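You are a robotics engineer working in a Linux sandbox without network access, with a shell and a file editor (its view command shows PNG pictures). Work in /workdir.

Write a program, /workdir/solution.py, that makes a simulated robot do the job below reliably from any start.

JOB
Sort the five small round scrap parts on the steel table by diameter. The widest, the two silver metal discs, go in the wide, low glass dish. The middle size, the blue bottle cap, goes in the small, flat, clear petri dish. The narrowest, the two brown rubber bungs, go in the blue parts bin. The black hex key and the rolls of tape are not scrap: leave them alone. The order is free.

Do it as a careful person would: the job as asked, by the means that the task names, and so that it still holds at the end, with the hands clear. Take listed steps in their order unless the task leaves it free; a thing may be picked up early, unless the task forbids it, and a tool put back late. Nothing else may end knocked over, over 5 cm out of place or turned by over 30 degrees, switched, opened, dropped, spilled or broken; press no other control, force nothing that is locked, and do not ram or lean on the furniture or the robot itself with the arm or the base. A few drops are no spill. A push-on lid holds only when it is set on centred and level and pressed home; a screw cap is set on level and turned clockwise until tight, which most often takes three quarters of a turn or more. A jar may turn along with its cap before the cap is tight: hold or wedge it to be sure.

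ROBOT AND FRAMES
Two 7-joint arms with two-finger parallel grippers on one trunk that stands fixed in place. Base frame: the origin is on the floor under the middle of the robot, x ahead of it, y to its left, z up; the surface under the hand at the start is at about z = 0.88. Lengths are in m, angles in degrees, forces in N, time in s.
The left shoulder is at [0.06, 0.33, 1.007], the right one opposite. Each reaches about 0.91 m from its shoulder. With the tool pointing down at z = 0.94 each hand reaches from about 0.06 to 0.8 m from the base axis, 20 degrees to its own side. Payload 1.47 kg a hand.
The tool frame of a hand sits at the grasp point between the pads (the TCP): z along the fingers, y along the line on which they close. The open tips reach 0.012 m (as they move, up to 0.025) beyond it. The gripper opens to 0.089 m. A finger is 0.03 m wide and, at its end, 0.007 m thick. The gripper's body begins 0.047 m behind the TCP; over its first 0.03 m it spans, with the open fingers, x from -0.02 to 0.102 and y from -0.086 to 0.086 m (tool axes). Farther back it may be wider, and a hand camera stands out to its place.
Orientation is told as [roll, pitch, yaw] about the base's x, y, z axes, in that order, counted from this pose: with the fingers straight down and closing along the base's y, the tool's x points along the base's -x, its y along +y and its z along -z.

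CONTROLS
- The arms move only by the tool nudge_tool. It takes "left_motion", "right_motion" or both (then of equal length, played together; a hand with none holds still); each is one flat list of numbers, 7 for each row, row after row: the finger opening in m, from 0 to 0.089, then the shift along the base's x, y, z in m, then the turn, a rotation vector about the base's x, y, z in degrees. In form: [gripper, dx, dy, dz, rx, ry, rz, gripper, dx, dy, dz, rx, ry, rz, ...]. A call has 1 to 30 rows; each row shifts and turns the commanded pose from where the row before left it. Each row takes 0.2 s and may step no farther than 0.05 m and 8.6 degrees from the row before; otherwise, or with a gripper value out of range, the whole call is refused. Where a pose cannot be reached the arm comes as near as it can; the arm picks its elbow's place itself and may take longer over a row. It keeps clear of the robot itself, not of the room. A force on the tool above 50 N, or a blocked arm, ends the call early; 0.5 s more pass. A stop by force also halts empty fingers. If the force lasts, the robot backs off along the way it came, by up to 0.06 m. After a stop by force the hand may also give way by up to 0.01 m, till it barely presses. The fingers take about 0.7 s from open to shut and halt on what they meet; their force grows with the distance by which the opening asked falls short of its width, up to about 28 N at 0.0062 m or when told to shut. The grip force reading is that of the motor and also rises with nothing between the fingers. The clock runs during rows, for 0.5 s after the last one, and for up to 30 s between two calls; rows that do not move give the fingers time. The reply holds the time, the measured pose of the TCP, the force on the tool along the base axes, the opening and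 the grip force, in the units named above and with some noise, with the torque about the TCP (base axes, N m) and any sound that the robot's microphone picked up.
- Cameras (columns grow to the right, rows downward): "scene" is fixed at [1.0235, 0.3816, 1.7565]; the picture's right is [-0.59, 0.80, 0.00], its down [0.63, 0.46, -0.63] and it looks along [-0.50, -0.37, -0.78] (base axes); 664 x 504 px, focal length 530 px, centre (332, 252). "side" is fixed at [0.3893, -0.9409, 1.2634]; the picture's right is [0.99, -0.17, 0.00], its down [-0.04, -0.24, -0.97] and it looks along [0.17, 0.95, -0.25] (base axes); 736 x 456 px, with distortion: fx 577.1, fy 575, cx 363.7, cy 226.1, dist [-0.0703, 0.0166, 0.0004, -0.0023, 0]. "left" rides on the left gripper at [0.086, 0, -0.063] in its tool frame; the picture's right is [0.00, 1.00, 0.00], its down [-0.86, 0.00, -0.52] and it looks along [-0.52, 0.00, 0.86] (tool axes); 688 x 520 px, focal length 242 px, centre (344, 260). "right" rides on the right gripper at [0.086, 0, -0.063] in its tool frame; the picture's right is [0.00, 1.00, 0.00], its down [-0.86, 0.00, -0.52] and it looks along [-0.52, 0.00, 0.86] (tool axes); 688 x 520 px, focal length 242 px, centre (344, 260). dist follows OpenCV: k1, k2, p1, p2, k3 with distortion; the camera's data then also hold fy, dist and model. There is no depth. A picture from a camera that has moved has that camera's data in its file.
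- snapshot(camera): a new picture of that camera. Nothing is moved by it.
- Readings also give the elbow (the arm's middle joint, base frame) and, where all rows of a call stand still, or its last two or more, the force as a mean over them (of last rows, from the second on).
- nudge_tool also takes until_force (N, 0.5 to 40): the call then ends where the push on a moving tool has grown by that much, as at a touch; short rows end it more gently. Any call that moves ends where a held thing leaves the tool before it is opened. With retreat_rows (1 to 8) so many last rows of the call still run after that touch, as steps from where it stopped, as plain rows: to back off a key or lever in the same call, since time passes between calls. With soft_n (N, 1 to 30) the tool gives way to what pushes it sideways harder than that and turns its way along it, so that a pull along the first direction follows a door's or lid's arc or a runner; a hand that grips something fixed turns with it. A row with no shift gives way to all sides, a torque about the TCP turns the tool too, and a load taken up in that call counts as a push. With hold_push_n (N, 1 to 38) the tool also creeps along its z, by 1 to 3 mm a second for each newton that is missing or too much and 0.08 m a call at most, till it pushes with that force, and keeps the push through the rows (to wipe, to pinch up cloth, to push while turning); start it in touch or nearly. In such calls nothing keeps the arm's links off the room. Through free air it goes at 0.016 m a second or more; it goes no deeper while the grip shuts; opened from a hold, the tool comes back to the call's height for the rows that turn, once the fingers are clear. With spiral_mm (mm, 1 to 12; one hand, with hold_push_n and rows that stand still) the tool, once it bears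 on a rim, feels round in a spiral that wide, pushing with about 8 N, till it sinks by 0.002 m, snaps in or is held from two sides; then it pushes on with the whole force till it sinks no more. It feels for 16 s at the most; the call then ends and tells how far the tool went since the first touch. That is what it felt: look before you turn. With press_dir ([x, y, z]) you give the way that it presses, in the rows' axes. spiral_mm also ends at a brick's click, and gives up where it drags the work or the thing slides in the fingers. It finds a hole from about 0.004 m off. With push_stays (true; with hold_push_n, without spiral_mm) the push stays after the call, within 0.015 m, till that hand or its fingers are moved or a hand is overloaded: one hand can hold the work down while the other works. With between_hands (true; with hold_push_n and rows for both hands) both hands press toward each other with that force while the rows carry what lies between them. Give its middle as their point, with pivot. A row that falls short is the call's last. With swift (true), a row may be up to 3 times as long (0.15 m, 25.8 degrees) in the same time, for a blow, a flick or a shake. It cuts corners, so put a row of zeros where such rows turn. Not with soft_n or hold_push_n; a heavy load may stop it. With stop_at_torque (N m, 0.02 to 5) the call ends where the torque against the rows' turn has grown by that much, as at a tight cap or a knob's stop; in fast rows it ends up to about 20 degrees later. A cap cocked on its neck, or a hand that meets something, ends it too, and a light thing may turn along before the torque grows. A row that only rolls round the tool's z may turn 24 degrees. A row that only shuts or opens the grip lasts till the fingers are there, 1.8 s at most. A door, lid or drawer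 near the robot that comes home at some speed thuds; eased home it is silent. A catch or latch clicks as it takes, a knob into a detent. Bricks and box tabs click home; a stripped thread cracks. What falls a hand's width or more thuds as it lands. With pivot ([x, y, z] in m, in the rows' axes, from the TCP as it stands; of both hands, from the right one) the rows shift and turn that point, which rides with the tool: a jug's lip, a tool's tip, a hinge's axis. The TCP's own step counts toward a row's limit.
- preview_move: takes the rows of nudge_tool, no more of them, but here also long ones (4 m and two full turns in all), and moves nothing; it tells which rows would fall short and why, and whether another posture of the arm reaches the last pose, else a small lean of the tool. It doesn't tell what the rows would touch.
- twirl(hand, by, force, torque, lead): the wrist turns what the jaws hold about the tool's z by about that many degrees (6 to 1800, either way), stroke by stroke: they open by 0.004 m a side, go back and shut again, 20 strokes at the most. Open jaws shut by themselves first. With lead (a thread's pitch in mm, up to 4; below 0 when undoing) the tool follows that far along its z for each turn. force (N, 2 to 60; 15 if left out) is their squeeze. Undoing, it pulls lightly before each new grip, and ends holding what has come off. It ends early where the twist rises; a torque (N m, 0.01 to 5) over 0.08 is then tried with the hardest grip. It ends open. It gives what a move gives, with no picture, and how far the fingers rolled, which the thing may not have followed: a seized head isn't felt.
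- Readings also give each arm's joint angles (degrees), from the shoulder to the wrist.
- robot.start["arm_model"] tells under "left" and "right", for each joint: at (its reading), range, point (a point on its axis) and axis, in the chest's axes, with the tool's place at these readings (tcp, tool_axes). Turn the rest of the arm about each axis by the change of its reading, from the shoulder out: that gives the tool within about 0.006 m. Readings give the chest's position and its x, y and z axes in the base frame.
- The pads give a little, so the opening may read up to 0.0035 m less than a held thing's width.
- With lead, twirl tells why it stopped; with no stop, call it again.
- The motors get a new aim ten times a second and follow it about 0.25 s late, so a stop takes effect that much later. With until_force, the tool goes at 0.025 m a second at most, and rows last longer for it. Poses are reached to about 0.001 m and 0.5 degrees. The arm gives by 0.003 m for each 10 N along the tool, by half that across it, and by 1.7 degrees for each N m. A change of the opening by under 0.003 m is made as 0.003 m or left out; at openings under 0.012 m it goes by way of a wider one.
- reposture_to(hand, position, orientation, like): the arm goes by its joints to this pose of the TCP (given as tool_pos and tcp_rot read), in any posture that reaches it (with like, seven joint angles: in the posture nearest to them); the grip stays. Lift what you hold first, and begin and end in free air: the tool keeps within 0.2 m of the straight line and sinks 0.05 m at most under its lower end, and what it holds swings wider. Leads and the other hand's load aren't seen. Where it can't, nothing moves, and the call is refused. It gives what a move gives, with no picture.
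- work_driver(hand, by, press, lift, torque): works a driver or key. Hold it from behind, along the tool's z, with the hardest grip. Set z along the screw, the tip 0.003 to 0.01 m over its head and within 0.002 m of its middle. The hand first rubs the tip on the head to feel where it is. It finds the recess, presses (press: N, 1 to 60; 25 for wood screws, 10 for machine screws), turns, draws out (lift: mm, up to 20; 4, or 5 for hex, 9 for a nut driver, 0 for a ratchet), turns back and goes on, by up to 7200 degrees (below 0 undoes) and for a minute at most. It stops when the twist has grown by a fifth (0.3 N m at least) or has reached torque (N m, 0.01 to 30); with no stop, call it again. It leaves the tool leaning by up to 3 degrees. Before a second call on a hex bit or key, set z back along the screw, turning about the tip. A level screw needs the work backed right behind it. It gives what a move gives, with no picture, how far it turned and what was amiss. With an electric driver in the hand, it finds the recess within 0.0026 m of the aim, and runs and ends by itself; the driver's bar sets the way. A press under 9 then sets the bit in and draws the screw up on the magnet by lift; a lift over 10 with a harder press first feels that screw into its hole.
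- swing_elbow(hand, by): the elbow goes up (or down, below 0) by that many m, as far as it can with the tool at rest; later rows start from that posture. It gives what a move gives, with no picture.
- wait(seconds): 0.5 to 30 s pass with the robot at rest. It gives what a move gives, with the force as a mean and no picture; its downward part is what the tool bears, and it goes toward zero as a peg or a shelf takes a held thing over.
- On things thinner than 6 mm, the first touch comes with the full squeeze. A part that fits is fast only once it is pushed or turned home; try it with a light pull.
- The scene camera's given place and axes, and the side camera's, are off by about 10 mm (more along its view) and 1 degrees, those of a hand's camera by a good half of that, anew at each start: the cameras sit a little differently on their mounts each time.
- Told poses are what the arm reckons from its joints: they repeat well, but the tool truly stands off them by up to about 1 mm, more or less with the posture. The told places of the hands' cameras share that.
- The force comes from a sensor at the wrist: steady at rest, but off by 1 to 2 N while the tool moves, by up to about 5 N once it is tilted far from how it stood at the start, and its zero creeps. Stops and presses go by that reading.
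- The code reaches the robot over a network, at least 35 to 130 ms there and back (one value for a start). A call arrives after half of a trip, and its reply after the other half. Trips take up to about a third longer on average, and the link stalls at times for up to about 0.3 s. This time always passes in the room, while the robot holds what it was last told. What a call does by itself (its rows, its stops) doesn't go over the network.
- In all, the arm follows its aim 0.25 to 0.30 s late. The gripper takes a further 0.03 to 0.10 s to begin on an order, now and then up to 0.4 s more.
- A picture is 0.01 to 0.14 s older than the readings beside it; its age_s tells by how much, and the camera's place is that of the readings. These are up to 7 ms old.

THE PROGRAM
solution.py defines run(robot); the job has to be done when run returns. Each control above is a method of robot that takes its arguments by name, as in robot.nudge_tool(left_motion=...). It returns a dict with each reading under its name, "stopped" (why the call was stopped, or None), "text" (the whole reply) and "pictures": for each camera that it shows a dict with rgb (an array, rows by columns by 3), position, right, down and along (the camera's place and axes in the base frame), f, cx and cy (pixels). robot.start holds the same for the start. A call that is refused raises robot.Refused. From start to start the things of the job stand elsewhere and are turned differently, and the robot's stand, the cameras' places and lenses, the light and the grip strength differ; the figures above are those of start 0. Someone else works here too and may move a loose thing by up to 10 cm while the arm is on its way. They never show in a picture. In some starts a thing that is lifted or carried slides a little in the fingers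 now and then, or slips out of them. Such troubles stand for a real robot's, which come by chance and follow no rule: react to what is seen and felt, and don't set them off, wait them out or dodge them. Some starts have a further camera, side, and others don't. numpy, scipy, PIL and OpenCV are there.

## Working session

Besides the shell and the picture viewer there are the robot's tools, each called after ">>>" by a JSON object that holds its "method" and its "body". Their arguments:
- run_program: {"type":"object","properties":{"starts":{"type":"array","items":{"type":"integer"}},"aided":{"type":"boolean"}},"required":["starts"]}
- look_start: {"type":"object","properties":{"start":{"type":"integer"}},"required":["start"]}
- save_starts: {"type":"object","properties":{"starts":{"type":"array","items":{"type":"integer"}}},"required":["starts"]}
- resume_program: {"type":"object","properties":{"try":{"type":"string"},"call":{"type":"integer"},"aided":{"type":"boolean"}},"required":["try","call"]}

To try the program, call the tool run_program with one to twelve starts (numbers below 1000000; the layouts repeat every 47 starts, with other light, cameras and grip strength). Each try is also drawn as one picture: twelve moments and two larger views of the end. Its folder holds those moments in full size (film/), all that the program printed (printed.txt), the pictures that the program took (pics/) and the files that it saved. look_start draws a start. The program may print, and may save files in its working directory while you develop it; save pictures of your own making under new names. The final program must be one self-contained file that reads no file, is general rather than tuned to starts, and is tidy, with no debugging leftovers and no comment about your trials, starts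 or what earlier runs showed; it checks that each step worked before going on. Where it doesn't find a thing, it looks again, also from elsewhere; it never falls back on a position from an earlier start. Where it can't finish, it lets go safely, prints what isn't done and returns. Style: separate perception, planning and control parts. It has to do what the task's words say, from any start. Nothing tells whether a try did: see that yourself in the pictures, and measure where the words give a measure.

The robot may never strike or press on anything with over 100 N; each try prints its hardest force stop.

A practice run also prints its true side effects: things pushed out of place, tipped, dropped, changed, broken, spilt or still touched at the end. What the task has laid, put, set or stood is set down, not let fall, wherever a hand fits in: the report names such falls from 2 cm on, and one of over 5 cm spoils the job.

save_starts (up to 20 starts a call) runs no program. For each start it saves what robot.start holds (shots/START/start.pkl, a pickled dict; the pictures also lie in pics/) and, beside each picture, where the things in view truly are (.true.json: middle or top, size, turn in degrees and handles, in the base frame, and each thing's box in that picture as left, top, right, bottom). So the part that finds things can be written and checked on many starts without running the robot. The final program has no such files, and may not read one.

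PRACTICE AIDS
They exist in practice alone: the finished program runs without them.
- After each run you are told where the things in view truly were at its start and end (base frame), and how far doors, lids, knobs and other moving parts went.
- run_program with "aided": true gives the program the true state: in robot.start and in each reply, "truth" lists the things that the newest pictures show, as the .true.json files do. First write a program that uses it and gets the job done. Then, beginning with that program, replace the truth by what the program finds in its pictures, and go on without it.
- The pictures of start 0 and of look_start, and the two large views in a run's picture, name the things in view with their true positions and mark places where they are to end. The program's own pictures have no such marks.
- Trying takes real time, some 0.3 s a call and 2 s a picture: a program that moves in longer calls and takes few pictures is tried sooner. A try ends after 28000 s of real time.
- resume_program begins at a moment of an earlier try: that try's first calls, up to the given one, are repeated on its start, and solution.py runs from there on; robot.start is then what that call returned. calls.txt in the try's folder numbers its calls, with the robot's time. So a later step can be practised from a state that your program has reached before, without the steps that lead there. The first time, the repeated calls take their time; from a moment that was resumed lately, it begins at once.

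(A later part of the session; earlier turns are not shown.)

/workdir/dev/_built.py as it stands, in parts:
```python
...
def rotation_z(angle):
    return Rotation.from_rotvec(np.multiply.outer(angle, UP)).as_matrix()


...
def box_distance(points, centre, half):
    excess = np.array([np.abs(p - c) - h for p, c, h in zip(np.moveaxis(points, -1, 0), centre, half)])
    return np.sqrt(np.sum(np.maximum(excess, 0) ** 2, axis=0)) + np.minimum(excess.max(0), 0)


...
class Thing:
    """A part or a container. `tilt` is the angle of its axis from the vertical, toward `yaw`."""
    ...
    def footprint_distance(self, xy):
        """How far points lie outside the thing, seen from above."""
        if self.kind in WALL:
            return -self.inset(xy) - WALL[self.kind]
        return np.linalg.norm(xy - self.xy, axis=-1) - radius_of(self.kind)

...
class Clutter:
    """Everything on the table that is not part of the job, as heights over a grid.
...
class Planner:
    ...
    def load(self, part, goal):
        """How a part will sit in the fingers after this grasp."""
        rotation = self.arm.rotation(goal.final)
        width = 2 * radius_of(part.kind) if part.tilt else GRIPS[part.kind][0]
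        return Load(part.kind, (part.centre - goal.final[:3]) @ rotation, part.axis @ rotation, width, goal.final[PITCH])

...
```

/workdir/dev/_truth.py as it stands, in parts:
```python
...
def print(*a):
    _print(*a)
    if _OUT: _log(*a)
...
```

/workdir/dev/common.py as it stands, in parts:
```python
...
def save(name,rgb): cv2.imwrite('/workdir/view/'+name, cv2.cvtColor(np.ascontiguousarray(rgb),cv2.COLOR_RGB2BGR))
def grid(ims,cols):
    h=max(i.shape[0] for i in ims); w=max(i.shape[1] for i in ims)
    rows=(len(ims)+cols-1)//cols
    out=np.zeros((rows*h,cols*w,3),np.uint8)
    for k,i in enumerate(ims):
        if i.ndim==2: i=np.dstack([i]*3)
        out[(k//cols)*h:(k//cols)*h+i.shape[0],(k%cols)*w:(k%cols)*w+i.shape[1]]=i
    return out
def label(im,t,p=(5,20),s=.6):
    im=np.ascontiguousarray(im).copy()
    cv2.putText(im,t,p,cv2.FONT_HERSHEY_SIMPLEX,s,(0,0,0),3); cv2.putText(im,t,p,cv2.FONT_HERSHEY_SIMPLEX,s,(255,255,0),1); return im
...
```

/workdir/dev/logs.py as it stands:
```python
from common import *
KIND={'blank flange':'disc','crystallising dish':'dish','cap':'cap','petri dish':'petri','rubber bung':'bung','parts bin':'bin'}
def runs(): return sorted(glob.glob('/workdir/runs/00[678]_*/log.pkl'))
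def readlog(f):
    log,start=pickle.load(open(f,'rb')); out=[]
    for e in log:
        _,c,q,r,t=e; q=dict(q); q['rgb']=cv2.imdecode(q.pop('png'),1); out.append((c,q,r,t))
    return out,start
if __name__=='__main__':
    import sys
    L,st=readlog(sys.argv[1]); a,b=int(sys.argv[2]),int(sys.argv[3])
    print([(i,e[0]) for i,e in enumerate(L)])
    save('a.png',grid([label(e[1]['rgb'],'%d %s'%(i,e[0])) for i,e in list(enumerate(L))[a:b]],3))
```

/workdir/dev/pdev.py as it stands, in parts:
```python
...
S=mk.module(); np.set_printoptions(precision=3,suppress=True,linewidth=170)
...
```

```bash
cd /workdir/dev; cat > t15.py <<'E'
from pdev import *
nd=S.ndimage; C=S.Clutter()
def heights(votes,rule,things):
    votes=np.array(list(votes.values())); ayes,noes=np.sum(votes>0,0),np.sum(votes<0,0)
    filled=rule(ayes,noes)|((ayes>=2)&(noes==0)&(len(votes)<5))
    labels=nd.label(nd.binary_opening(filled[...,:-1],np.ones((2,2,1))))[0]
    h=np.max(((labels>0)&(np.bincount(labels.ravel())>40)[labels])*(C.levels+.008),axis=2)
    h=np.maximum(h,nd.grey_closing((h+C.HEADROOM)*(h>.15),15))
    for t in things: h[S.Thing(**t).footprint_distance(C.cells)<.008]=0
    return h
rules={'3+2n':lambda a,n:a>=3+2*n,'3+4n':lambda a,n:a>=3+4*n,'3+3n,n<3':lambda a,n:(a>=3+3*n)&(n<3),'3+2n,n<2':lambda a,n:(a>=3+2*n)&(n<2)}
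out={}; ims=[]
for n in '17 21 23 24 25 26 27 28 29 30'.split():
    V,TH,T=pickle.load(open('/tmp/votes%s.pkl'%n,'rb')); cap=[t for t in T if t['name']=='cap'][0]; R=S.rotation_z(np.radians(cap['yaw']))[:2,:2]; o=np.array(cap['centre'][:2])
    if abs(cap['yaw']+45)>1: print('yaw',n,cap['yaw'])
    r=np.linalg.norm(C.cells-(o+R@[.345,.004]),axis=-1); loc=(C.cells-(o+R@[-.327,.357]))@S.rotation_z(np.radians(cap['yaw']-11))[:2,:2]; bd=S.box_distance(loc,(0,0),(.07,.055))
    area=np.linalg.norm(C.cells-[.62,-.05],axis=-1)<.45
    for close in (0,1):
        votes={}; ov=[i for i,x in enumerate(V) if len(x)>1]
        for i,x in enumerate(V[:ov[-1]+1]):
            if len(x)>1 or close:
                for nm,eye,a,b,sh in x:
                    v=(np.unpackbits(a)[:np.prod(sh)].astype(np.int8)-np.unpackbits(b)[:np.prod(sh)]).reshape(sh).astype(np.int8); k=(nm,*np.round(eye/.1)*(nm in S.SIDES)); votes[k]=np.where(v,v,votes.get(k,v))
        for name,rule in rules.items():
            h=heights(votes,rule,TH[i]); ring=(r>.04)&(r<.055)
            out.setdefault((close,name),[]).append((1000*h[r<.06].max(),1000*np.mean(h[ring]),100*np.mean(h[ring]>.038),np.sum((h>.02)&(r>.068)&(r<.11)),100*np.mean(h[bd<0]>.27),np.sum((h>.1)&(bd>.02)&(bd<.15)),np.sum((h>.03)&area&(r>.11)&(bd>.15))))
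            if n in('17','24','28') and name in ('3+2n','3+3n,n<3'):
                im=cv2.applyColorMap(np.where(h>0,40+215*np.sqrt(np.clip(h/.4,0,1)),0).astype(np.uint8),cv2.COLORMAP_TURBO)[...,::-1].copy(); im[h==0]=235; ims.append(label(cv2.resize(im,None,fx=2,fy=2,interpolation=0),'%s %d %s'%(n,close,name)))
print('tape max, mean, cover, excess | wipes cover, excess | phantom')
for k,v in out.items(): v=np.array(v); print(k,'mean',v.mean(0).round(),'max',v.max(0).round(),'min',v.min(0).round())
save('a.png',grid(ims,4))
E
python t15.py
```

```text
tape max, mean, cover, excess | wipes cover, excess | phantom
(0, '3+2n') mean [100.  67. 100.   7.  81.  67.   0.] max [124.  75. 100.  17.  99. 127.   0.] min [ 88.  62. 100.   1.  62.  31.   0.]
(0, '3+4n') mean [ 92.  64. 100.   3.  81.  63.   0.] max [124.  75. 100.   7.  99. 127.   0.] min [ 76.  59. 100.   0.  62.  31.   0.]
(0, '3+3n,n<3') mean [ 92.  64. 100.   4.  81.  63.   0.] max [124.  75. 100.   7.  99. 127.   0.] min [ 76.  59. 100.   0.  62.  31.   0.]
(0, '3+2n,n<2') mean [100.  67. 100.   7.  81.  67.   0.] max [124.  75. 100.  17.  99. 127.   0.] min [ 88.  62. 100.   1.  62.  31.   0.]
(1, '3+2n') mean [ 99.  70. 100.   9.  83.  75.   2.] max [112.  75. 100.  19.  99. 122.  12.] min [ 88.  65. 100.   1.  68.  31.   0.]
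(1, '3+4n') mean [ 88.  64. 100.   4.  80.  63.   1.] max [100.  68. 100.   7.  99. 118.  10.] min [ 76.  61. 100.   1.  62.  31.   0.]
(1, '3+3n,n<3') mean [ 89.  65. 100.   6.  80.  66.   1.] max [100.  70. 100.  13.  99. 119.  10.] min [ 76.  62. 100.   1.  62.  31.   0.]
(1, '3+2n,n<2') mean [ 96.  69. 100.   8.  83.  73.   2.] max [112.  75. 100.  16.  99. 122.  12.] min [ 76.  65. 100.   1.  68.  31.   0.]
```

View /workdir/view/a.png

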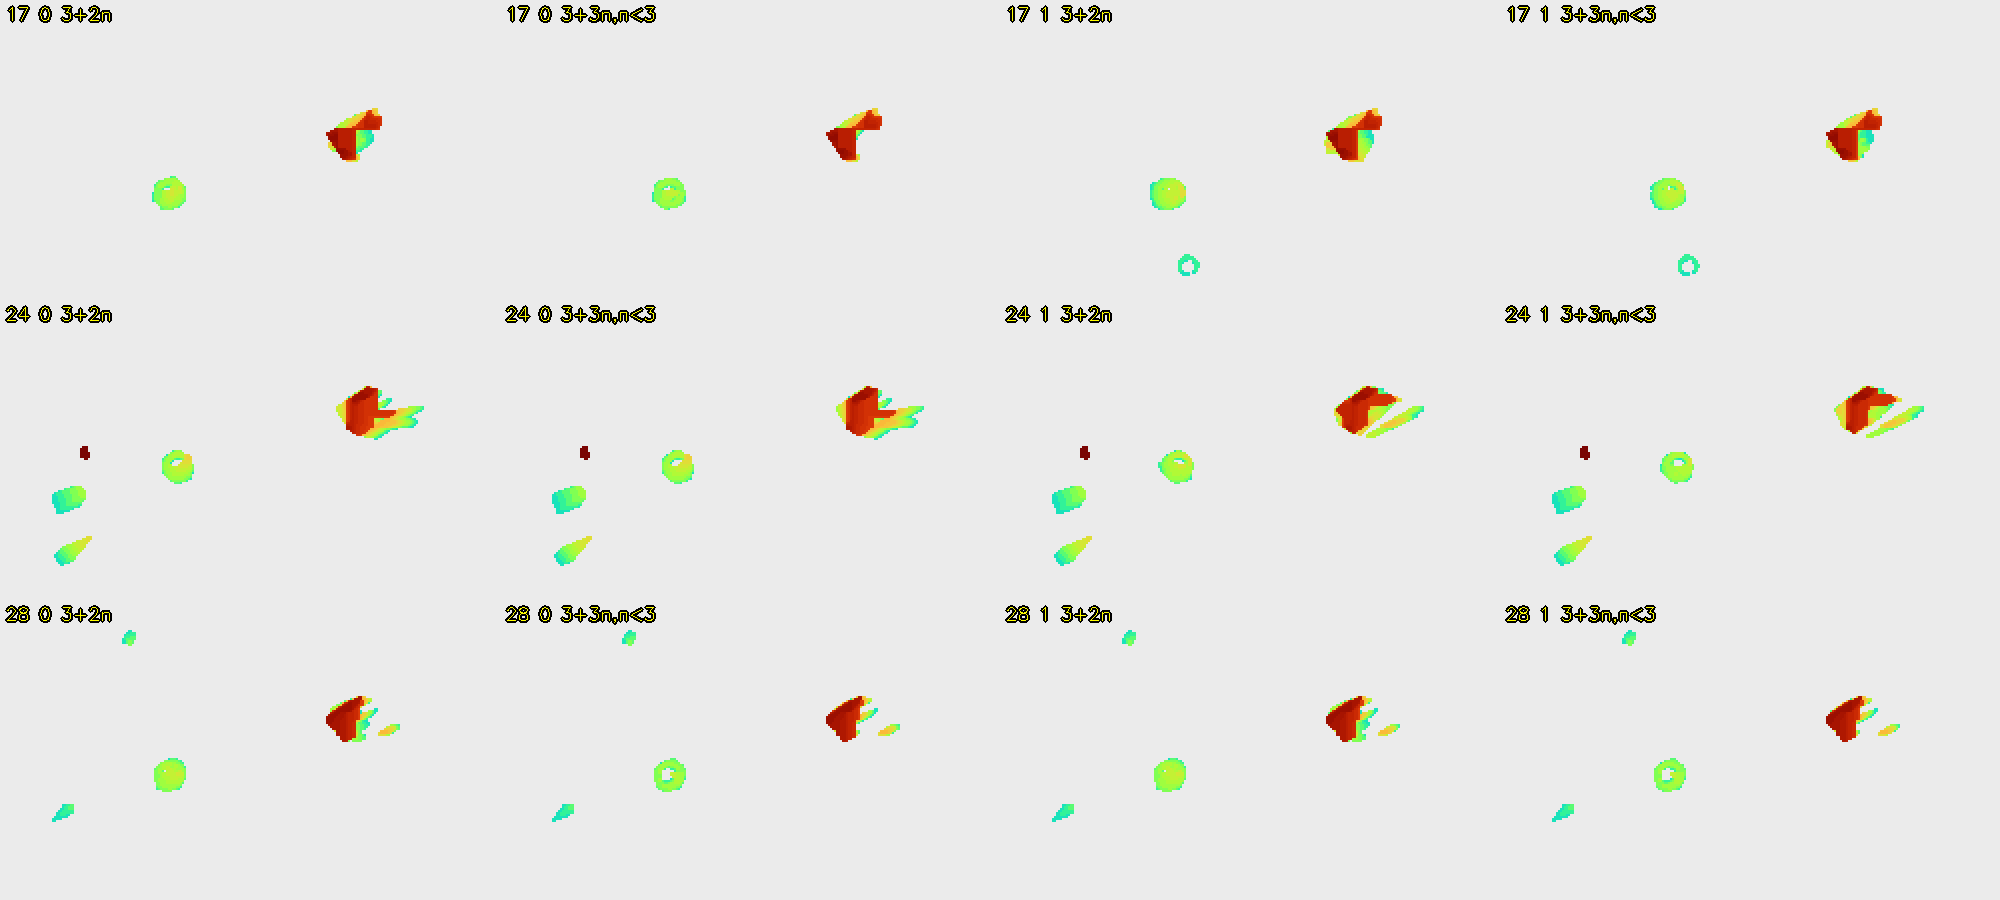

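```bash
cd /workdir/dev && wc -l src/* && cat src/00_base.py src/30_control.py
```

```text
   207 src/00_base.py
   633 src/10_perception.py
   732 src/20_planning.py
   508 src/30_control.py
  2080 total
"""Sorts five round scrap parts by diameter: discs to the glass dish, cap to the petri dish, bungs to the bin.

The program has three parts. Perception fits the known shapes to the pictures, keeps the cameras
calibrated and maps the clutter. Planning finds grasps, places and collision-free routes for the
whole arm. Control moves the hands, and checks every step by sight and by feel.

Lengths are in metres and angles in radians, except in the calls to the robot.
"""
import itertools
from collections import Counter
from dataclasses import dataclass, field, replace
from functools import partial

import cv2
import numpy as np
from scipy import ndimage
from scipy.spatial import Delaunay, cKDTree
from scipy.spatial.transform import Rotation

# ======================================================================================
# The job, and the shapes of the things and of the robot
# ======================================================================================

TABLE = 0.88
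UP = np.array([0.0, 0.0, 1.0])
SIDES = ("left", "right")
DEG = np.pi / 180

HOME = {"disc": "dish", "cap": "petri", "bung": "bin"}
COUNT = {"bin": 1, "cap": 1, "bung": 2, "dish": 1, "disc": 2, "petri": 1}

# Round things as circles (radius, height above the foot), from the foot upward.
RINGS = {
    "bung": ((0.0195, 0.0), (0.0145, 0.031)),
    "cap": ((0.0235, 0.0), (0.0235, 0.026)),
    "disc": ((0.0275, 0.0), (0.0275, 0.003), (0.024, 0.006), (0.012, 0.006), (0.012, 0.020)),
    "petri": ((0.044, 0.0), (0.044, 0.014)),
    "dish": ((0.098, 0.0), (0.100, 0.085)),
}
# The angles from the vertical at which a part's axis can come to rest.
REST_TILTS = {"bung": (0.0, 99 * DEG, np.pi), "cap": (0.0, np.pi / 2), "disc": (0.0, 132 * DEG, np.pi)}
WALL = {"petri": 0.003, "dish": 0.005, "bin": 0.005}
FLOOR = 0.004   # of the containers
BIN_HALF = np.array([0.075, 0.1175])   # the low front is at the bin's own -y
BIN_HEIGHT, BIN_LIP, BIN_POST, BIN_LEDGE = 0.125, 0.065, 0.012, 0.014


def rotation_z(angle):
    return Rotation.from_rotvec(np.multiply.outer(angle, UP)).as_matrix()


def wrap(angle):
    return (angle + np.pi) % (2 * np.pi) - np.pi


def box_distance(points, centre, half):
    excess = np.array([np.abs(p - c) - h for p, c, h in zip(np.moveaxis(points, -1, 0), centre, half)])
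    return np.sqrt(np.sum(np.maximum(excess, 0) ** 2, axis=0)) + np.minimum(excess.max(0), 0)


def chain(a, b, radius, spacing):
    """Spheres (x, y, z, radius) along a line."""
    count = int(np.linalg.norm(np.subtract(b, a)) / spacing) + 2
    return [(*point, radius) for point in np.linspace(a, b, count)]


def carry_spheres(spheres, position, rotation):
    """Spheres given in a moving frame, at each of a batch of places of that frame."""
    centres = spheres[:, :3] @ np.swapaxes(rotation, -1, -2) + position[..., None, :]
    return np.concatenate([centres, np.broadcast_to(spheres[:, 3:], centres.shape[:-1] + (1,))], -1)


def height_of(kind):
    return BIN_HEIGHT if kind == "bin" else RINGS[kind][-1][1]


def radius_of(kind):
    return np.hypot(*BIN_HALF) if kind == "bin" else max(radius for radius, _ in RINGS[kind])


def depth_below_centre(kind, axis_z):
    """How far a round thing reaches below its centre when its axis has this vertical component."""
    across = np.sqrt(np.maximum(1 - np.square(axis_z), 0))
    return np.max([r * across - (h - height_of(kind) / 2) * axis_z for r, h in RINGS[kind]], axis=0)


@dataclass(eq=False)
class Thing:
    """A part or a container. `tilt` is the angle of its axis from the vertical, toward `yaw`."""
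    kind: str
    xy: np.ndarray
    yaw: float = 0.0
    tilt: float = 0.0
    floor: float = TABLE

    @property
    def axis(self):
        return rotation_z(self.yaw) @ [np.sin(self.tilt), 0.0, np.cos(self.tilt)]

    @property
    def centre(self):
        depth = BIN_HEIGHT / 2 if self.kind == "bin" else depth_below_centre(self.kind, np.cos(self.tilt))
        return np.array([*self.xy, self.floor + depth])

    def local(self, points):
        """Points in the frame of the thing's foot, turned by its yaw."""
        return (points - [*self.xy, self.floor]) @ rotation_z(self.yaw)

    def inset(self, xy):
        """How far points lie within a container's walls, seen from above (below zero: outside)."""
        offset = (xy - self.xy) @ rotation_z(self.yaw)[:2, :2]
        if self.kind == "bin":
            return -box_distance(offset, (0, 0), BIN_HALF) - WALL["bin"]
        return radius_of(self.kind) - np.linalg.norm(offset, axis=-1) - WALL[self.kind]

    def footprint_distance(self, xy):
        """How far points lie outside the thing, seen from above."""
        if self.kind in WALL:
            return -self.inset(xy) - WALL[self.kind]
        return np.linalg.norm(xy - self.xy, axis=-1) - radius_of(self.kind)

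    def near(self, other, shift, turn):
        return bool(np.linalg.norm(self.xy - other.xy) < shift and abs(wrap(self.yaw - other.yaw)) < turn)

    def resembles(self, other):
        return self.kind == other.kind and self.tilt == other.tilt and self.near(other, 0.006, 10 * DEG)

    def contents(self, things):
        return [thing for thing in things if thing.kind in HOME and self.inset(thing.xy) > 0]

    def distance(self, points):
        """Distance from points to a part's body or to a container's walls."""
        p, height = self.local(points), height_of(self.kind)
        if self.kind == "bin":
            (w, l), t = BIN_HALF, WALL["bin"] / 2
            p[..., 0] = np.abs(p[..., 0])
            walls = (((w - t, 0, 0), (t, l, height)),
                     ((0, l - t, 0), (w, t, height)),
                     ((0, t - l, 0), (w, t, BIN_LIP)),
                     ((w, t - l, 0), (BIN_POST, t, height)),
                     ((0, l - BIN_LEDGE / 2, height - 0.015), (w, BIN_LEDGE / 2, 0.008)))
            return np.min([box_distance(p, centre, half) for centre, half in walls], axis=0)
        radial, radius = np.linalg.norm(p[..., :2], axis=-1), radius_of(self.kind)
        if self.kind in WALL:
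            half = WALL[self.kind] / 2
            return box_distance(np.stack([radial, p[..., 2]], -1), (radius - half, 0), (half, height))
        if self.tilt:
            return np.linalg.norm(points - self.centre, axis=-1) - np.hypot(radius, height / 2)
        return box_distance(np.stack([radial, p[..., 2]], -1), (0, 0), (radius, height))

    def contains(self, points):
        """Which points lie well inside the body or the walls."""
        inside = (points[..., 2] < self.floor + height_of(self.kind)) & (self.footprint_distance(points[..., :2]) < 0)
        inside[inside] = self.distance(points[inside]) < -0.0012
        return inside


OPEN = 0.089
FINGER_HALF_WIDTH = 0.015
CAMERA_MOUNT = np.array([0.086, 0.0, -0.063])
CAMERA_ALONG = np.array([-0.52, 0.0, 0.854])


def finger_swing(gap):
    """Angle of the fingers' parallel links from the tool's axis."""
    return np.arcsin((0.0355 - (OPEN - gap) / 2) / 0.055)


def tip_reach(gap):
    """How far the fingertips stand beyond the TCP."""
    return 0.055 * np.cos(finger_swing(gap)) - 0.030


def hand_spheres(gap):
    """The gripper with its camera as spheres in the tool frame."""
    tip, swing = tip_reach(gap), finger_swing(gap) + 27.4 * DEG
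    spheres = [(0.093, 0, -0.084, 0.021), (0, 0, -0.082, 0.027), (0, 0, -0.108, 0.032), (0, 0, -0.135, 0.037),
               (0, 0, -0.165, 0.041), *chain((0.04, 0, -0.12), (0.072, 0, -0.098), 0.009, 0.02)]
    for s in (-1, 1):
        root = (0, s * (gap / 2 + 0.012), tip - 0.047)
        knuckle = (0, s * (0.035 + 0.047 * np.sin(swing)), -0.091 + 0.047 * np.cos(swing))
        for x, back in itertools.product((-0.0105, 0, 0.0105), (0.005, 0.014, 0.024, 0.034)):
            radius = 0.005 if back < 0.02 else 0.0065
            spheres.append((x, s * (gap / 2 + radius - 0.0005), tip - back, radius))
        spheres += [(x, *root[1:], 0.012) for x in (-0.005, 0.005)]
        spheres += chain(root, knuckle, 0.010, 0.02)[1:] + chain(knuckle, (0, s * 0.035, -0.091), 0.010, 0.02)[1:-1]
        spheres += [(0, s * 0.022, -0.082, 0.027), (0, s * 0.02, -0.108, 0.032), (0, s * 0.043, -0.17, 0.014)]
        spheres += [(-0.046, s * 0.007, z, 0.014) for z in (-0.094, -0.112)]
        for x in (-1, 1):
            spheres += chain((x * 0.011, s * 0.039, -0.058), (x * 0.023, s * 0.034, -0.14), 0.013, 0.021)
            spheres.append((x * 0.011, s * 0.014, -0.058, 0.013))
    return np.array(spheres)


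# The left arm's links as capsules (joint that moves it, ends, radius), from the shoulder with all
# joints at zero. The right arm is its mirror image.
LINKS = (
    (1, (0, 0, 0), (0, -0.075, 0), 0.050), (1, (0, -0.075, 0), (0, -0.07, 0.11), 0.047),
    (1, (0, -0.07, 0.11), (0, 0, 0.11), 0.047), (1, (0, 0, 0.11), (0, 0, 0.19), 0.045),
    (2, (0, 0, 0.19), (0.0525, -0.028, 0.293), 0.045), (2, (0.0525, -0.028, 0.293), (0.0525, 0.068, 0.293), 0.044),
    (3, (0.0525, 0.068, 0.293), (-0.025, 0.06, 0.408), 0.043), (3, (-0.025, 0.06, 0.408), (-0.025, 0, 0.408), 0.045),
    (3, (0.03, 0.05, 0.33), (-0.025, 0, 0.408), 0.040), (3, (-0.025, 0, 0.408), (-0.025, 0, 0.51), 0.043),
    (4, (-0.025, 0, 0.51), (-0.025, 0.048, 0.58), 0.039), (4, (-0.025, 0.048, 0.58), (-0.025, 0.05, 0.6355), 0.041),
    (4, (-0.025, 0, 0.51), (-0.025, 0.02, 0.6355), 0.038),
    (5, (-0.025, -0.022, 0.6355), (-0.101, -0.003, 0.615), 0.042),
    (5, (-0.025, -0.022, 0.6355), (-0.101, -0.003, 0.68), 0.041), (5, (-0.101, 0, 0.615), (-0.101, 0, 0.71), 0.041),
)


# ======================================================================================
# Control
# ======================================================================================

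TRAVEL_STEP, NEAR_STEP, SLIDE_STEP, TOUCH_STEP = 0.035, 0.015, 0.008, 0.0015   # shift per row
TURN_STEP = 7 * DEG
MAX_ROWS = 30
TOUCH_FORCE, SLIDE_FORCE = 5.0, 20.0
GENTLE_DROP = 0.02   # if a bung would have more than this under it when let go, the bin is drawn closer first
MAX_TRIES, MAX_SEARCHES, MAX_BIN_DRAWS, MAX_STEPS = 8, 3, 4, 70
MAST = np.array([*chain((0, 0, 0.75), (0, 0, 1.5), 0.03, 0.04), (0, 0, 1.55, 0.07)])


class Trouble(Exception):
    """A step did not work; the job goes on from a fresh look."""


class Hand:
    """The moves and the readings of one arm."""

    def __init__(self, robot, readings, side):
        self.robot, self.readings, self.side = robot, readings, side
        self.arm = Arm(robot.start, side)
        self.opening = OPEN
        self.load = None
        self.way_out = None   # poses that lead back out of a tight spot
        self.bumps = []
        self.resting = False
        self.resting_body = self.body()   # where the arm is whenever the other one works

    @property
    def posture(self):
        return np.radians(self.readings[f"{self.side}_joint angles"])

    @property
    def gap(self):
        return self.readings[f"{self.side}_finger_gap"]

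    @property
    def pose(self):
        turn = Rotation.from_euler("xyz", self.readings[f"{self.side}_tcp_rot"], degrees=True).as_matrix()
        return self.arm.pose(np.array(self.readings[f"{self.side}_tool_pos"]), turn * [-1, 1, -1], self.posture)

    def spheres(self, *gaps):
        """The hand and its load in the tool frame, with the fingers as they are and at further gaps."""
        shapes = [hand_spheres(np.clip(gap, 0, OPEN)) for gap in (self.gap, *gaps)]
        return np.unique(np.vstack(shapes + ([self.load.spheres()] if self.load else [])), axis=0)

    def body(self):
        """The whole arm as spheres in the base frame."""
        pose = self.pose
        return np.vstack([self.arm.links(self.posture[None])[0],
                          carry_spheres(self.spheres(), pose[:3], self.arm.rotation(pose))])

    def call(self, control, **arguments):
        """Calls the robot, and tells why it stopped early if it did."""
        try:
            reply = control(**arguments)
        except self.robot.Refused as refusal:
            raise Trouble(f"the {self.side} arm refused: {refusal}") from None
        self.readings.update(reply)
        self.resting = False
        return reply["stopped"]

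    def rows(self, start, end, step):
        for count in itertools.count(1 + int(abs(end[ROLL] - start[ROLL]) / (3 * TURN_STEP))):
            poses = np.linspace(start, end, count + 1)
            rotations = Rotation.from_matrix(self.arm.rotation(poses))
            shifts, turns = np.diff(poses[:, :3], axis=0), (rotations[1:] * rotations[:-1].inv()).as_rotvec()
            if np.linalg.norm(shifts[0]) <= step and np.linalg.norm(turns, axis=1).max() <= TURN_STEP:
                return np.column_stack([np.full(count, self.opening), shifts, np.degrees(turns)])

    def move(self, corners, step, **options):
        """Moves through poses without a halt, and tells why it stopped early if it did."""
        corners = [self.pose, *corners]
        rows = np.vstack([self.rows(a, b, step) for a, b in zip(corners, corners[1:])])
        for batch in np.array_split(rows, 1 + (len(rows) - 1) // MAX_ROWS):
            stopped = self.call(self.robot.nudge_tool, **{f"{self.side}_motion": batch.ravel().tolist()}, **options)
            if stopped:
                return stopped
        return None

    def travel(self, corners, step=TRAVEL_STEP):
        """Goes from pose to pose through free air, and checks the arrival and the load at each."""
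        for corner in corners:
            start = self.pose
            if path_progress(np.array([start, corner]))[-1] > 0.002:
                stopped = self.move([corner], step)
                self.check_load()
                if stopped:
                    self.back_off(start)
                if stopped or np.linalg.norm(self.pose[:3] - corner[:3]) > 0.015:
                    raise Trouble(f"the {self.side} arm didn't arrive: {stopped or 'out of reach'}")

    def back_off(self, start):
        """Notes where the arm ran into something, and goes back a little the way it came."""
        self.bumps.append(self.arm.links(self.posture[None])[0])
        share = min(0.12 / path_progress(np.array([start, self.pose]))[-1], 1)
        self.move([self.pose + share * (start - self.pose)], NEAR_STEP)

    def swing(self, postures):
        """Swings the elbow by the joints, in steps small enough for the tool to stay put."""
        for q, position, axes in zip(postures, *self.arm.tool(postures)[:2]):
            orientation = Rotation.from_matrix(axes * [-1, 1, -1]).as_euler("xyz", degrees=True)
            stopped = self.call(self.robot.reposture_to, hand=self.side, position=position.tolist(),
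                                orientation=orientation.tolist(), like=np.degrees(q).tolist())
            self.check_load()
            if stopped or np.abs(self.posture - q).max() > 25 * DEG:
                raise Trouble(f"the {self.side} arm didn't take its new posture")
< truncated lines 325-412 >
...o_search(kinds):
            if not self.world.missing(kinds):
                break
            self.look_closely(xy)

    def verify(self, thing, *hands):
        """Makes sure of a thing by a close look."""
        if thing not in self.look_closely(thing.xy, *hands):
            self.world.dismiss(thing)
            raise Trouble(f"the {thing.kind} isn't where it was")
        return True

    def find(self, kind):
        self.search([kind])
        if self.world.missing([kind]):
            raise Trouble(f"the {kind} can't be seen")
        return self.world.of_kind(kind)[0]

    # ---- getting about

    def planner(self, hand, *ignored):
        others = np.vstack([MAST] + [other.resting_body for other in self.hands if other is not hand])
        room = Room(self.first_body, self.shoulders, self.world.area())
        self.world.clutter.shrink(min(len(self.snags) // 2, 2))
        obstacles = Obstacles(self.world.things, self.world.clutter, room, others, hand.bumps).without(*ignored)
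        return Planner(hand.arm, obstacles, hand.pose, hand.posture, bool(hand.load), len(self.snags))

    def snag(self, hand, reason):
        """Notes a failed plan, so that the next one is drawn afresh, tighter, and rather for the other hand."""
        self.snags.append(hand)
        return Trouble(reason)

    def rest(self, hand):
        if not hand.resting:
            planner, spheres = self.planner(hand), hand.spheres()
            route = planner.route(planner.rests(self.world.middle(), spheres), spheres)
            if not route:
                raise self.snag(hand, f"the {hand.side} arm has no free way up")
            hand.follow(route)
            hand.resting, hand.resting_body = True, hand.body()

    def make_room(self, hand):
        for other in self.hands:
            if other is not hand:
                self.rest(other)

    def go_to_hover(self, hand, goals, *touched):
        """Takes the hand to the hover of one of the goals, from where it may touch the given things."""
        if goals:
            goals = [goal for goal in goals if goal.gap == goals[0].gap]
            spheres = hand.spheres(goals[0].gap)
            entering = spheres if hand.load else hand_spheres(goals[0].gap)
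            entry_cost = partial(self.planner(hand, *touched).approach_cost, spheres=entering)
            route = self.planner(hand).route(goals, spheres, entry_cost)
            if route:
                hand.follow(route)
                return route.goal, entering
        raise self.snag(hand, f"the {hand.side} arm has no free way there")

    def arrive(self, hand, thing, find_goals, *touched):
        """Takes the hand over a thing, and returns a goal that fits the thing as it is seen from there."""
        self.make_room(hand)
        verified = False
        for _ in range(5):
            before = replace(thing)
            goal, entering = self.go_to_hover(hand, find_goals(self.planner(hand, *touched)), *touched)
            if not hand.load:
                hand.grip(goal.gap)
            if thing not in self.look([hand.side]) and not verified:
                verified = self.verify(thing, hand)
                continue
            shift = thing.xy - before.xy
            turn = abs(wrap(thing.yaw - before.yaw)) if thing.kind == "bin" or thing.tilt else 0.0
            goal = goal.shifted(shift)
            if np.linalg.norm(hand.pose[:3] - goal.hover[:3]) < 0.015 and turn < 6 * DEG and thing.tilt == before.tilt:
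                if self.planner(hand, *touched).approach_cost(hand.posture[None], [goal], entering)[0] < BLOCKED:
                    return goal
        raise self.snag(hand, f"no steady way to the {thing.kind}")

    # ---- handling

    def take(self, hand, part, pitch):
        pitches = (pitch - 3 * DEG, pitch + 3 * DEG)
        goal = self.arrive(hand, part, lambda planner: planner.grasps(part, pitches) or planner.grasps(part), part)
        load = self.planner(hand).load(part, goal)
        if hand.enter(goal) > 0.006:
            raise Trouble(f"the fingers met something above the {part.kind}")
        hand.grip(0.0)
        if not 0.75 * load.width < hand.gap < 1.15 * load.width + 0.002:
            width = hand.gap
            hand.grip(min(max(goal.gap, width + 0.01), OPEN))
            raise Trouble(f"the fingers closed to {1000 * width:.0f} mm on the {part.kind}")
        hand.load = load
        self.world.forget(part)
        hand.withdraw()

    def set_down(self, hand, goal, floor):
        """Lowers the load till it touches, lets go, and looks whether it is there."""
        if hand.enter(goal, press=0.0 if goal.drop else 0.004) + goal.drop > max(goal.drop + 0.004, 0.015):
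            hand.withdraw()
            raise Trouble(f"the {hand.load.kind} met something on the way down")
        pose, load = hand.pose, hand.load
        part = Thing(load.kind, (pose[:3] + hand.arm.rotation(pose) @ load.centre)[:2], floor=floor)
        hand.load = None
        hand.grip(max(goal.gap, hand.gap + 0.008))
        self.world.expect(part)
        self.snags.clear()
        hand.withdraw()
        if part not in self.look([hand.side]) and part not in self.look_closely(part.xy, hand):
            raise Trouble(f"the {part.kind} doesn't show where it was set down")

    def put_home(self, hand, max_drop):
        """Carries the load to its container; if that fails it looks about and tries again."""
        def goals(planner):
            return [goal for goal in planner.places_in(hand.load, container) if goal.drop <= max_drop]

        for remaining in (2, 1, 0):
            container = self.find(HOME[hand.load.kind])
            try:
                return self.set_down(hand, self.arrive(hand, container, goals), TABLE + FLOOR)
            except Trouble:
                if not hand.load or not remaining:
                    raise

    def put_aside(self, hand, spot_cost=lambda xy: 0.0):
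        """Sets the load down on free table."""
        self.make_room(hand)
        for _ in range(3):
            goals = self.planner(hand).spots(hand.load, self.world.area(), spot_cost)
            goal, entering = self.go_to_hover(hand, goals)
            self.look([hand.side])
            if self.planner(hand).approach_cost(hand.posture[None], [goal], entering)[0] < BLOCKED:
                return self.set_down(hand, goal, TABLE)
        raise Trouble("no free spot on the table")

    def slide_bin(self, hand, box, shift, turn):
        """Pinches the bin's rim and slides it over the table, with what is in it."""
        def target():
            return replace(box, xy=box.xy + shift, yaw=box.yaw + turn)

        goal = self.arrive(hand, box, lambda planner: planner.bin_holds(box, target()))
        start, end, planner = replace(box), target(), self.planner(hand)
        if planner.slide_cost(box, end.xy[None], np.array([end.yaw]))[0] >= BLOCKED:
            raise Trouble("something is in the bin's way")
        if hand.enter(goal) > 0.008:
            raise Trouble("the fingers met the bin's rim")
        hand.grip(0.0)
        path = planner.slide_path(goal, start, end)
        hand.move(path[1:], SLIDE_STEP, until_force=SLIDE_FORCE)
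        left = np.linalg.norm(hand.pose[:2] - path[-1, :2]) / (np.linalg.norm(path[0, :2] - path[-1, :2]) + 0.003)
        share = 1.0 if left < 0.05 else max(1 - left, 0.0)
        hand.way_out = planner.slid(hand.way_out, start, end, share)
        hand.grip(BIN_HOLD_GAP)
        self.bin_origin = self.bin_place(box)
        self.world.expect_moved(box, share * shift, share * turn)
        self.bin_left = replace(box)
        hand.withdraw()
        self.look(self.cameras)

    def bin_place(self, box):
        """Where the bin belongs: where it stood at first, unless someone else has given it a new place."""
        return self.bin_origin if self.bin_left and box.near(self.bin_left, 0.035, 15 * DEG) else replace(box)

    # ---- deciding

    def reluctance(self, hand):
        return 0.7 * hand.resting + 2.0 * self.snags.count(hand)

    def best_transfer(self, part, container):
        """The best way for one hand to take a part to a container, or None."""
        options = []
        for hand in self.nearest_hands(container.xy):
            planner = self.planner(hand, part)
            if max(np.linalg.norm(hand.arm.shoulder[:2] - thing.xy) for thing in (part, container)) > 0.97:
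                continue
            for pitches in (PITCHES, (18 * DEG, PITCHES[1]), (38 * DEG, PITCHES[1])):
                grasps = planner.grasps(part, pitches)
                if not grasps:
                    break
                places = planner.places_in(planner.load(part, grasps[0]), container)
                if places:
                    cost = grasps[0].cost + places[0].cost + self.reluctance(hand)
                    options.append(Transfer(hand, grasps[0].final[PITCH], cost, places[0].drop))
                if places or part.kind == "bung":
                    break
            if options and options[-1].cost < 2.0:
                break
        return min(options, key=lambda option: option.cost, default=None)

    def hand_over(self, part, spot_cost):
        """Moves a part to a better spot on the table, with whichever hand can take it."""
        options = [(self.planner(hand, part).grasps(part), hand) for hand in self.hands]
        options = [(grasps[0], hand) for grasps, hand in options if grasps]
        if not options:
            self.verify(part)
            raise self.snag(None, f"no hand can get at the {part.kind}")
        grasp, hand = min(options, key=lambda option: option[0].cost + self.reluctance(option[1]))
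        self.take(hand, part, grasp.final[PITCH])
        self.put_aside(hand, spot_cost)

    def slide_to_any(self, box, targets, reversible=False):
        """Slides the bin to the first of the targets that a hand can manage, and tells whether there was one."""
        for target in targets:
            options = []
            for hand in self.hands:
                holds = self.planner(hand).bin_holds(box, target)
                if holds and (not reversible or self.planner(hand).supposing(box, target).bin_holds(target, box)):
                    options.append((holds[0].cost + self.reluctance(hand), hand))
            if options:
                hand = min(options, key=lambda option: option[0])[1]
                self.slide_bin(hand, box, target.xy - box.xy, wrap(target.yaw - box.yaw))
                return True
        return False

    def draw_bin_closer(self, box):
        """Slides the bin to where a hand gets down into it and no bung is hemmed in, and tells whether it did."""
        if self.bin_draws == MAX_BIN_DRAWS or self.bin_displaced():
            return False
        self.bin_draws += 1
        bungs = [bung for bung in self.world.of_kind("bung") if not self.world.at_home(bung)]

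        def leaves_room(target):
            return all(any(self.planner(hand, bung).supposing(box, target).grasps(bung)
                           for hand in self.nearest_hands(bung.xy)) for bung in bungs)

        targets = self.planner(self.hands[0]).bin_places_in_reach(box, self.shoulders, bungs)
        return self.slide_to_any(box, filter(leaves_room, targets), reversible=True)

    def bin_displaced(self):
        return any(not box.near(self.bin_place(box), 0.025, 12 * DEG) for box in self.world.of_kind("bin"))

    def put_bin_back(self):
        box = self.find("bin")
        if not self.slide_to_any(box, self.planner(self.hands[0]).bin_places_near(box, self.bin_place(box))):
            raise self.snag(None, "the bin can't be slid back")

    def sort(self, part):
        """Takes one step toward getting a part into its container."""
        container = self.find(HOME[part.kind])
        transfer = self.best_transfer(part, container)
        if part.kind == "bung" and (not transfer or transfer.drop > GENTLE_DROP) and self.draw_bin_closer(container):
            return
        if transfer:
            self.take(transfer.hand, part, transfer.pitch)
            self.put_home(transfer.hand, max(transfer.drop, GENTLE_DROP) + 0.015)
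        else:
            hand = self.nearest_hands(container.xy)[0]
            grasps = self.planner(hand, part).grasps(part)
            if grasps and grasps[0].cost < 1.5:
                raise self.snag(None, f"there is no room for the {part.kind} in the {container.kind}")
            self.hand_over(part, lambda xy: 20 * np.maximum(np.linalg.norm(xy - hand.arm.shoulder[:2], axis=1) - 0.62, 0))

    def recover(self):
        """Frees the hands after a trouble and takes a fresh look."""
        for hand in self.hands:
            if not hand.load and hand.opening == 0:
                hand.grip(GRIPS["cap"][0])
            hand.withdraw()
            if not hand.resting:
                self.look([hand.side])
            if hand.load:
                self.put_aside(hand)
        self.survey()

    def survey(self):
        for hand in self.hands:
            self.rest(hand)
        self.look(self.cameras)

    def next_step(self, tries):
        """The next thing to do, as what it is about and an action, or None when nothing more can be done."""
        parts = [part for kind in ("cap", "disc", "bung") for part in self.world.of_kind(kind)]
        steps = [(part, partial(self.sort, part)) for part in parts if not self.world.at_home(part)]
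        steps += [(kind, partial(self.search, [kind])) for kind in self.world.missing(COUNT) if tries[kind] < MAX_SEARCHES]
        steps += [("tidying", self.put_bin_back)] * self.bin_displaced()
        steps = [step for step in steps if tries[step[0]] < MAX_TRIES]
        return min(steps, key=lambda step: tries[step[0]] // 2 + 1.5 * (step[0] == "tidying"), default=None)

    def work(self):
        self.look(self.cameras, self.robot.start["pictures"])
        action, tries = self.survey, Counter()
        for _ in range(MAX_STEPS):
            try:
                action()
            except Trouble as trouble:
                print(f"Trouble: {trouble}.")
                if action != self.recover:
                    action = self.recover
                    continue
            step = self.next_step(tries)
            if step:
                tries[step[0]] += 1
                action = step[1]
            elif action in (self.survey, self.recover):
                break
            else:
                action = self.survey

    def report(self):
        undone = [f"a {part.kind} is not in the {HOME[part.kind]}" for kind in HOME for part in self.world.of_kind(kind)
                  if not self.world.at_home(part)]
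        undone += [f"a {kind} wasn't found" for kind in self.world.missing(COUNT)]
        undone += ["the bin is not back in its place"] * self.bin_displaced()
        print("Not done: " + "; ".join(undone) + "." if undone else "All five parts are sorted.")


def run(robot):
    sorter = Sorter(robot)
    sorter.work()
    sorter.report()
```

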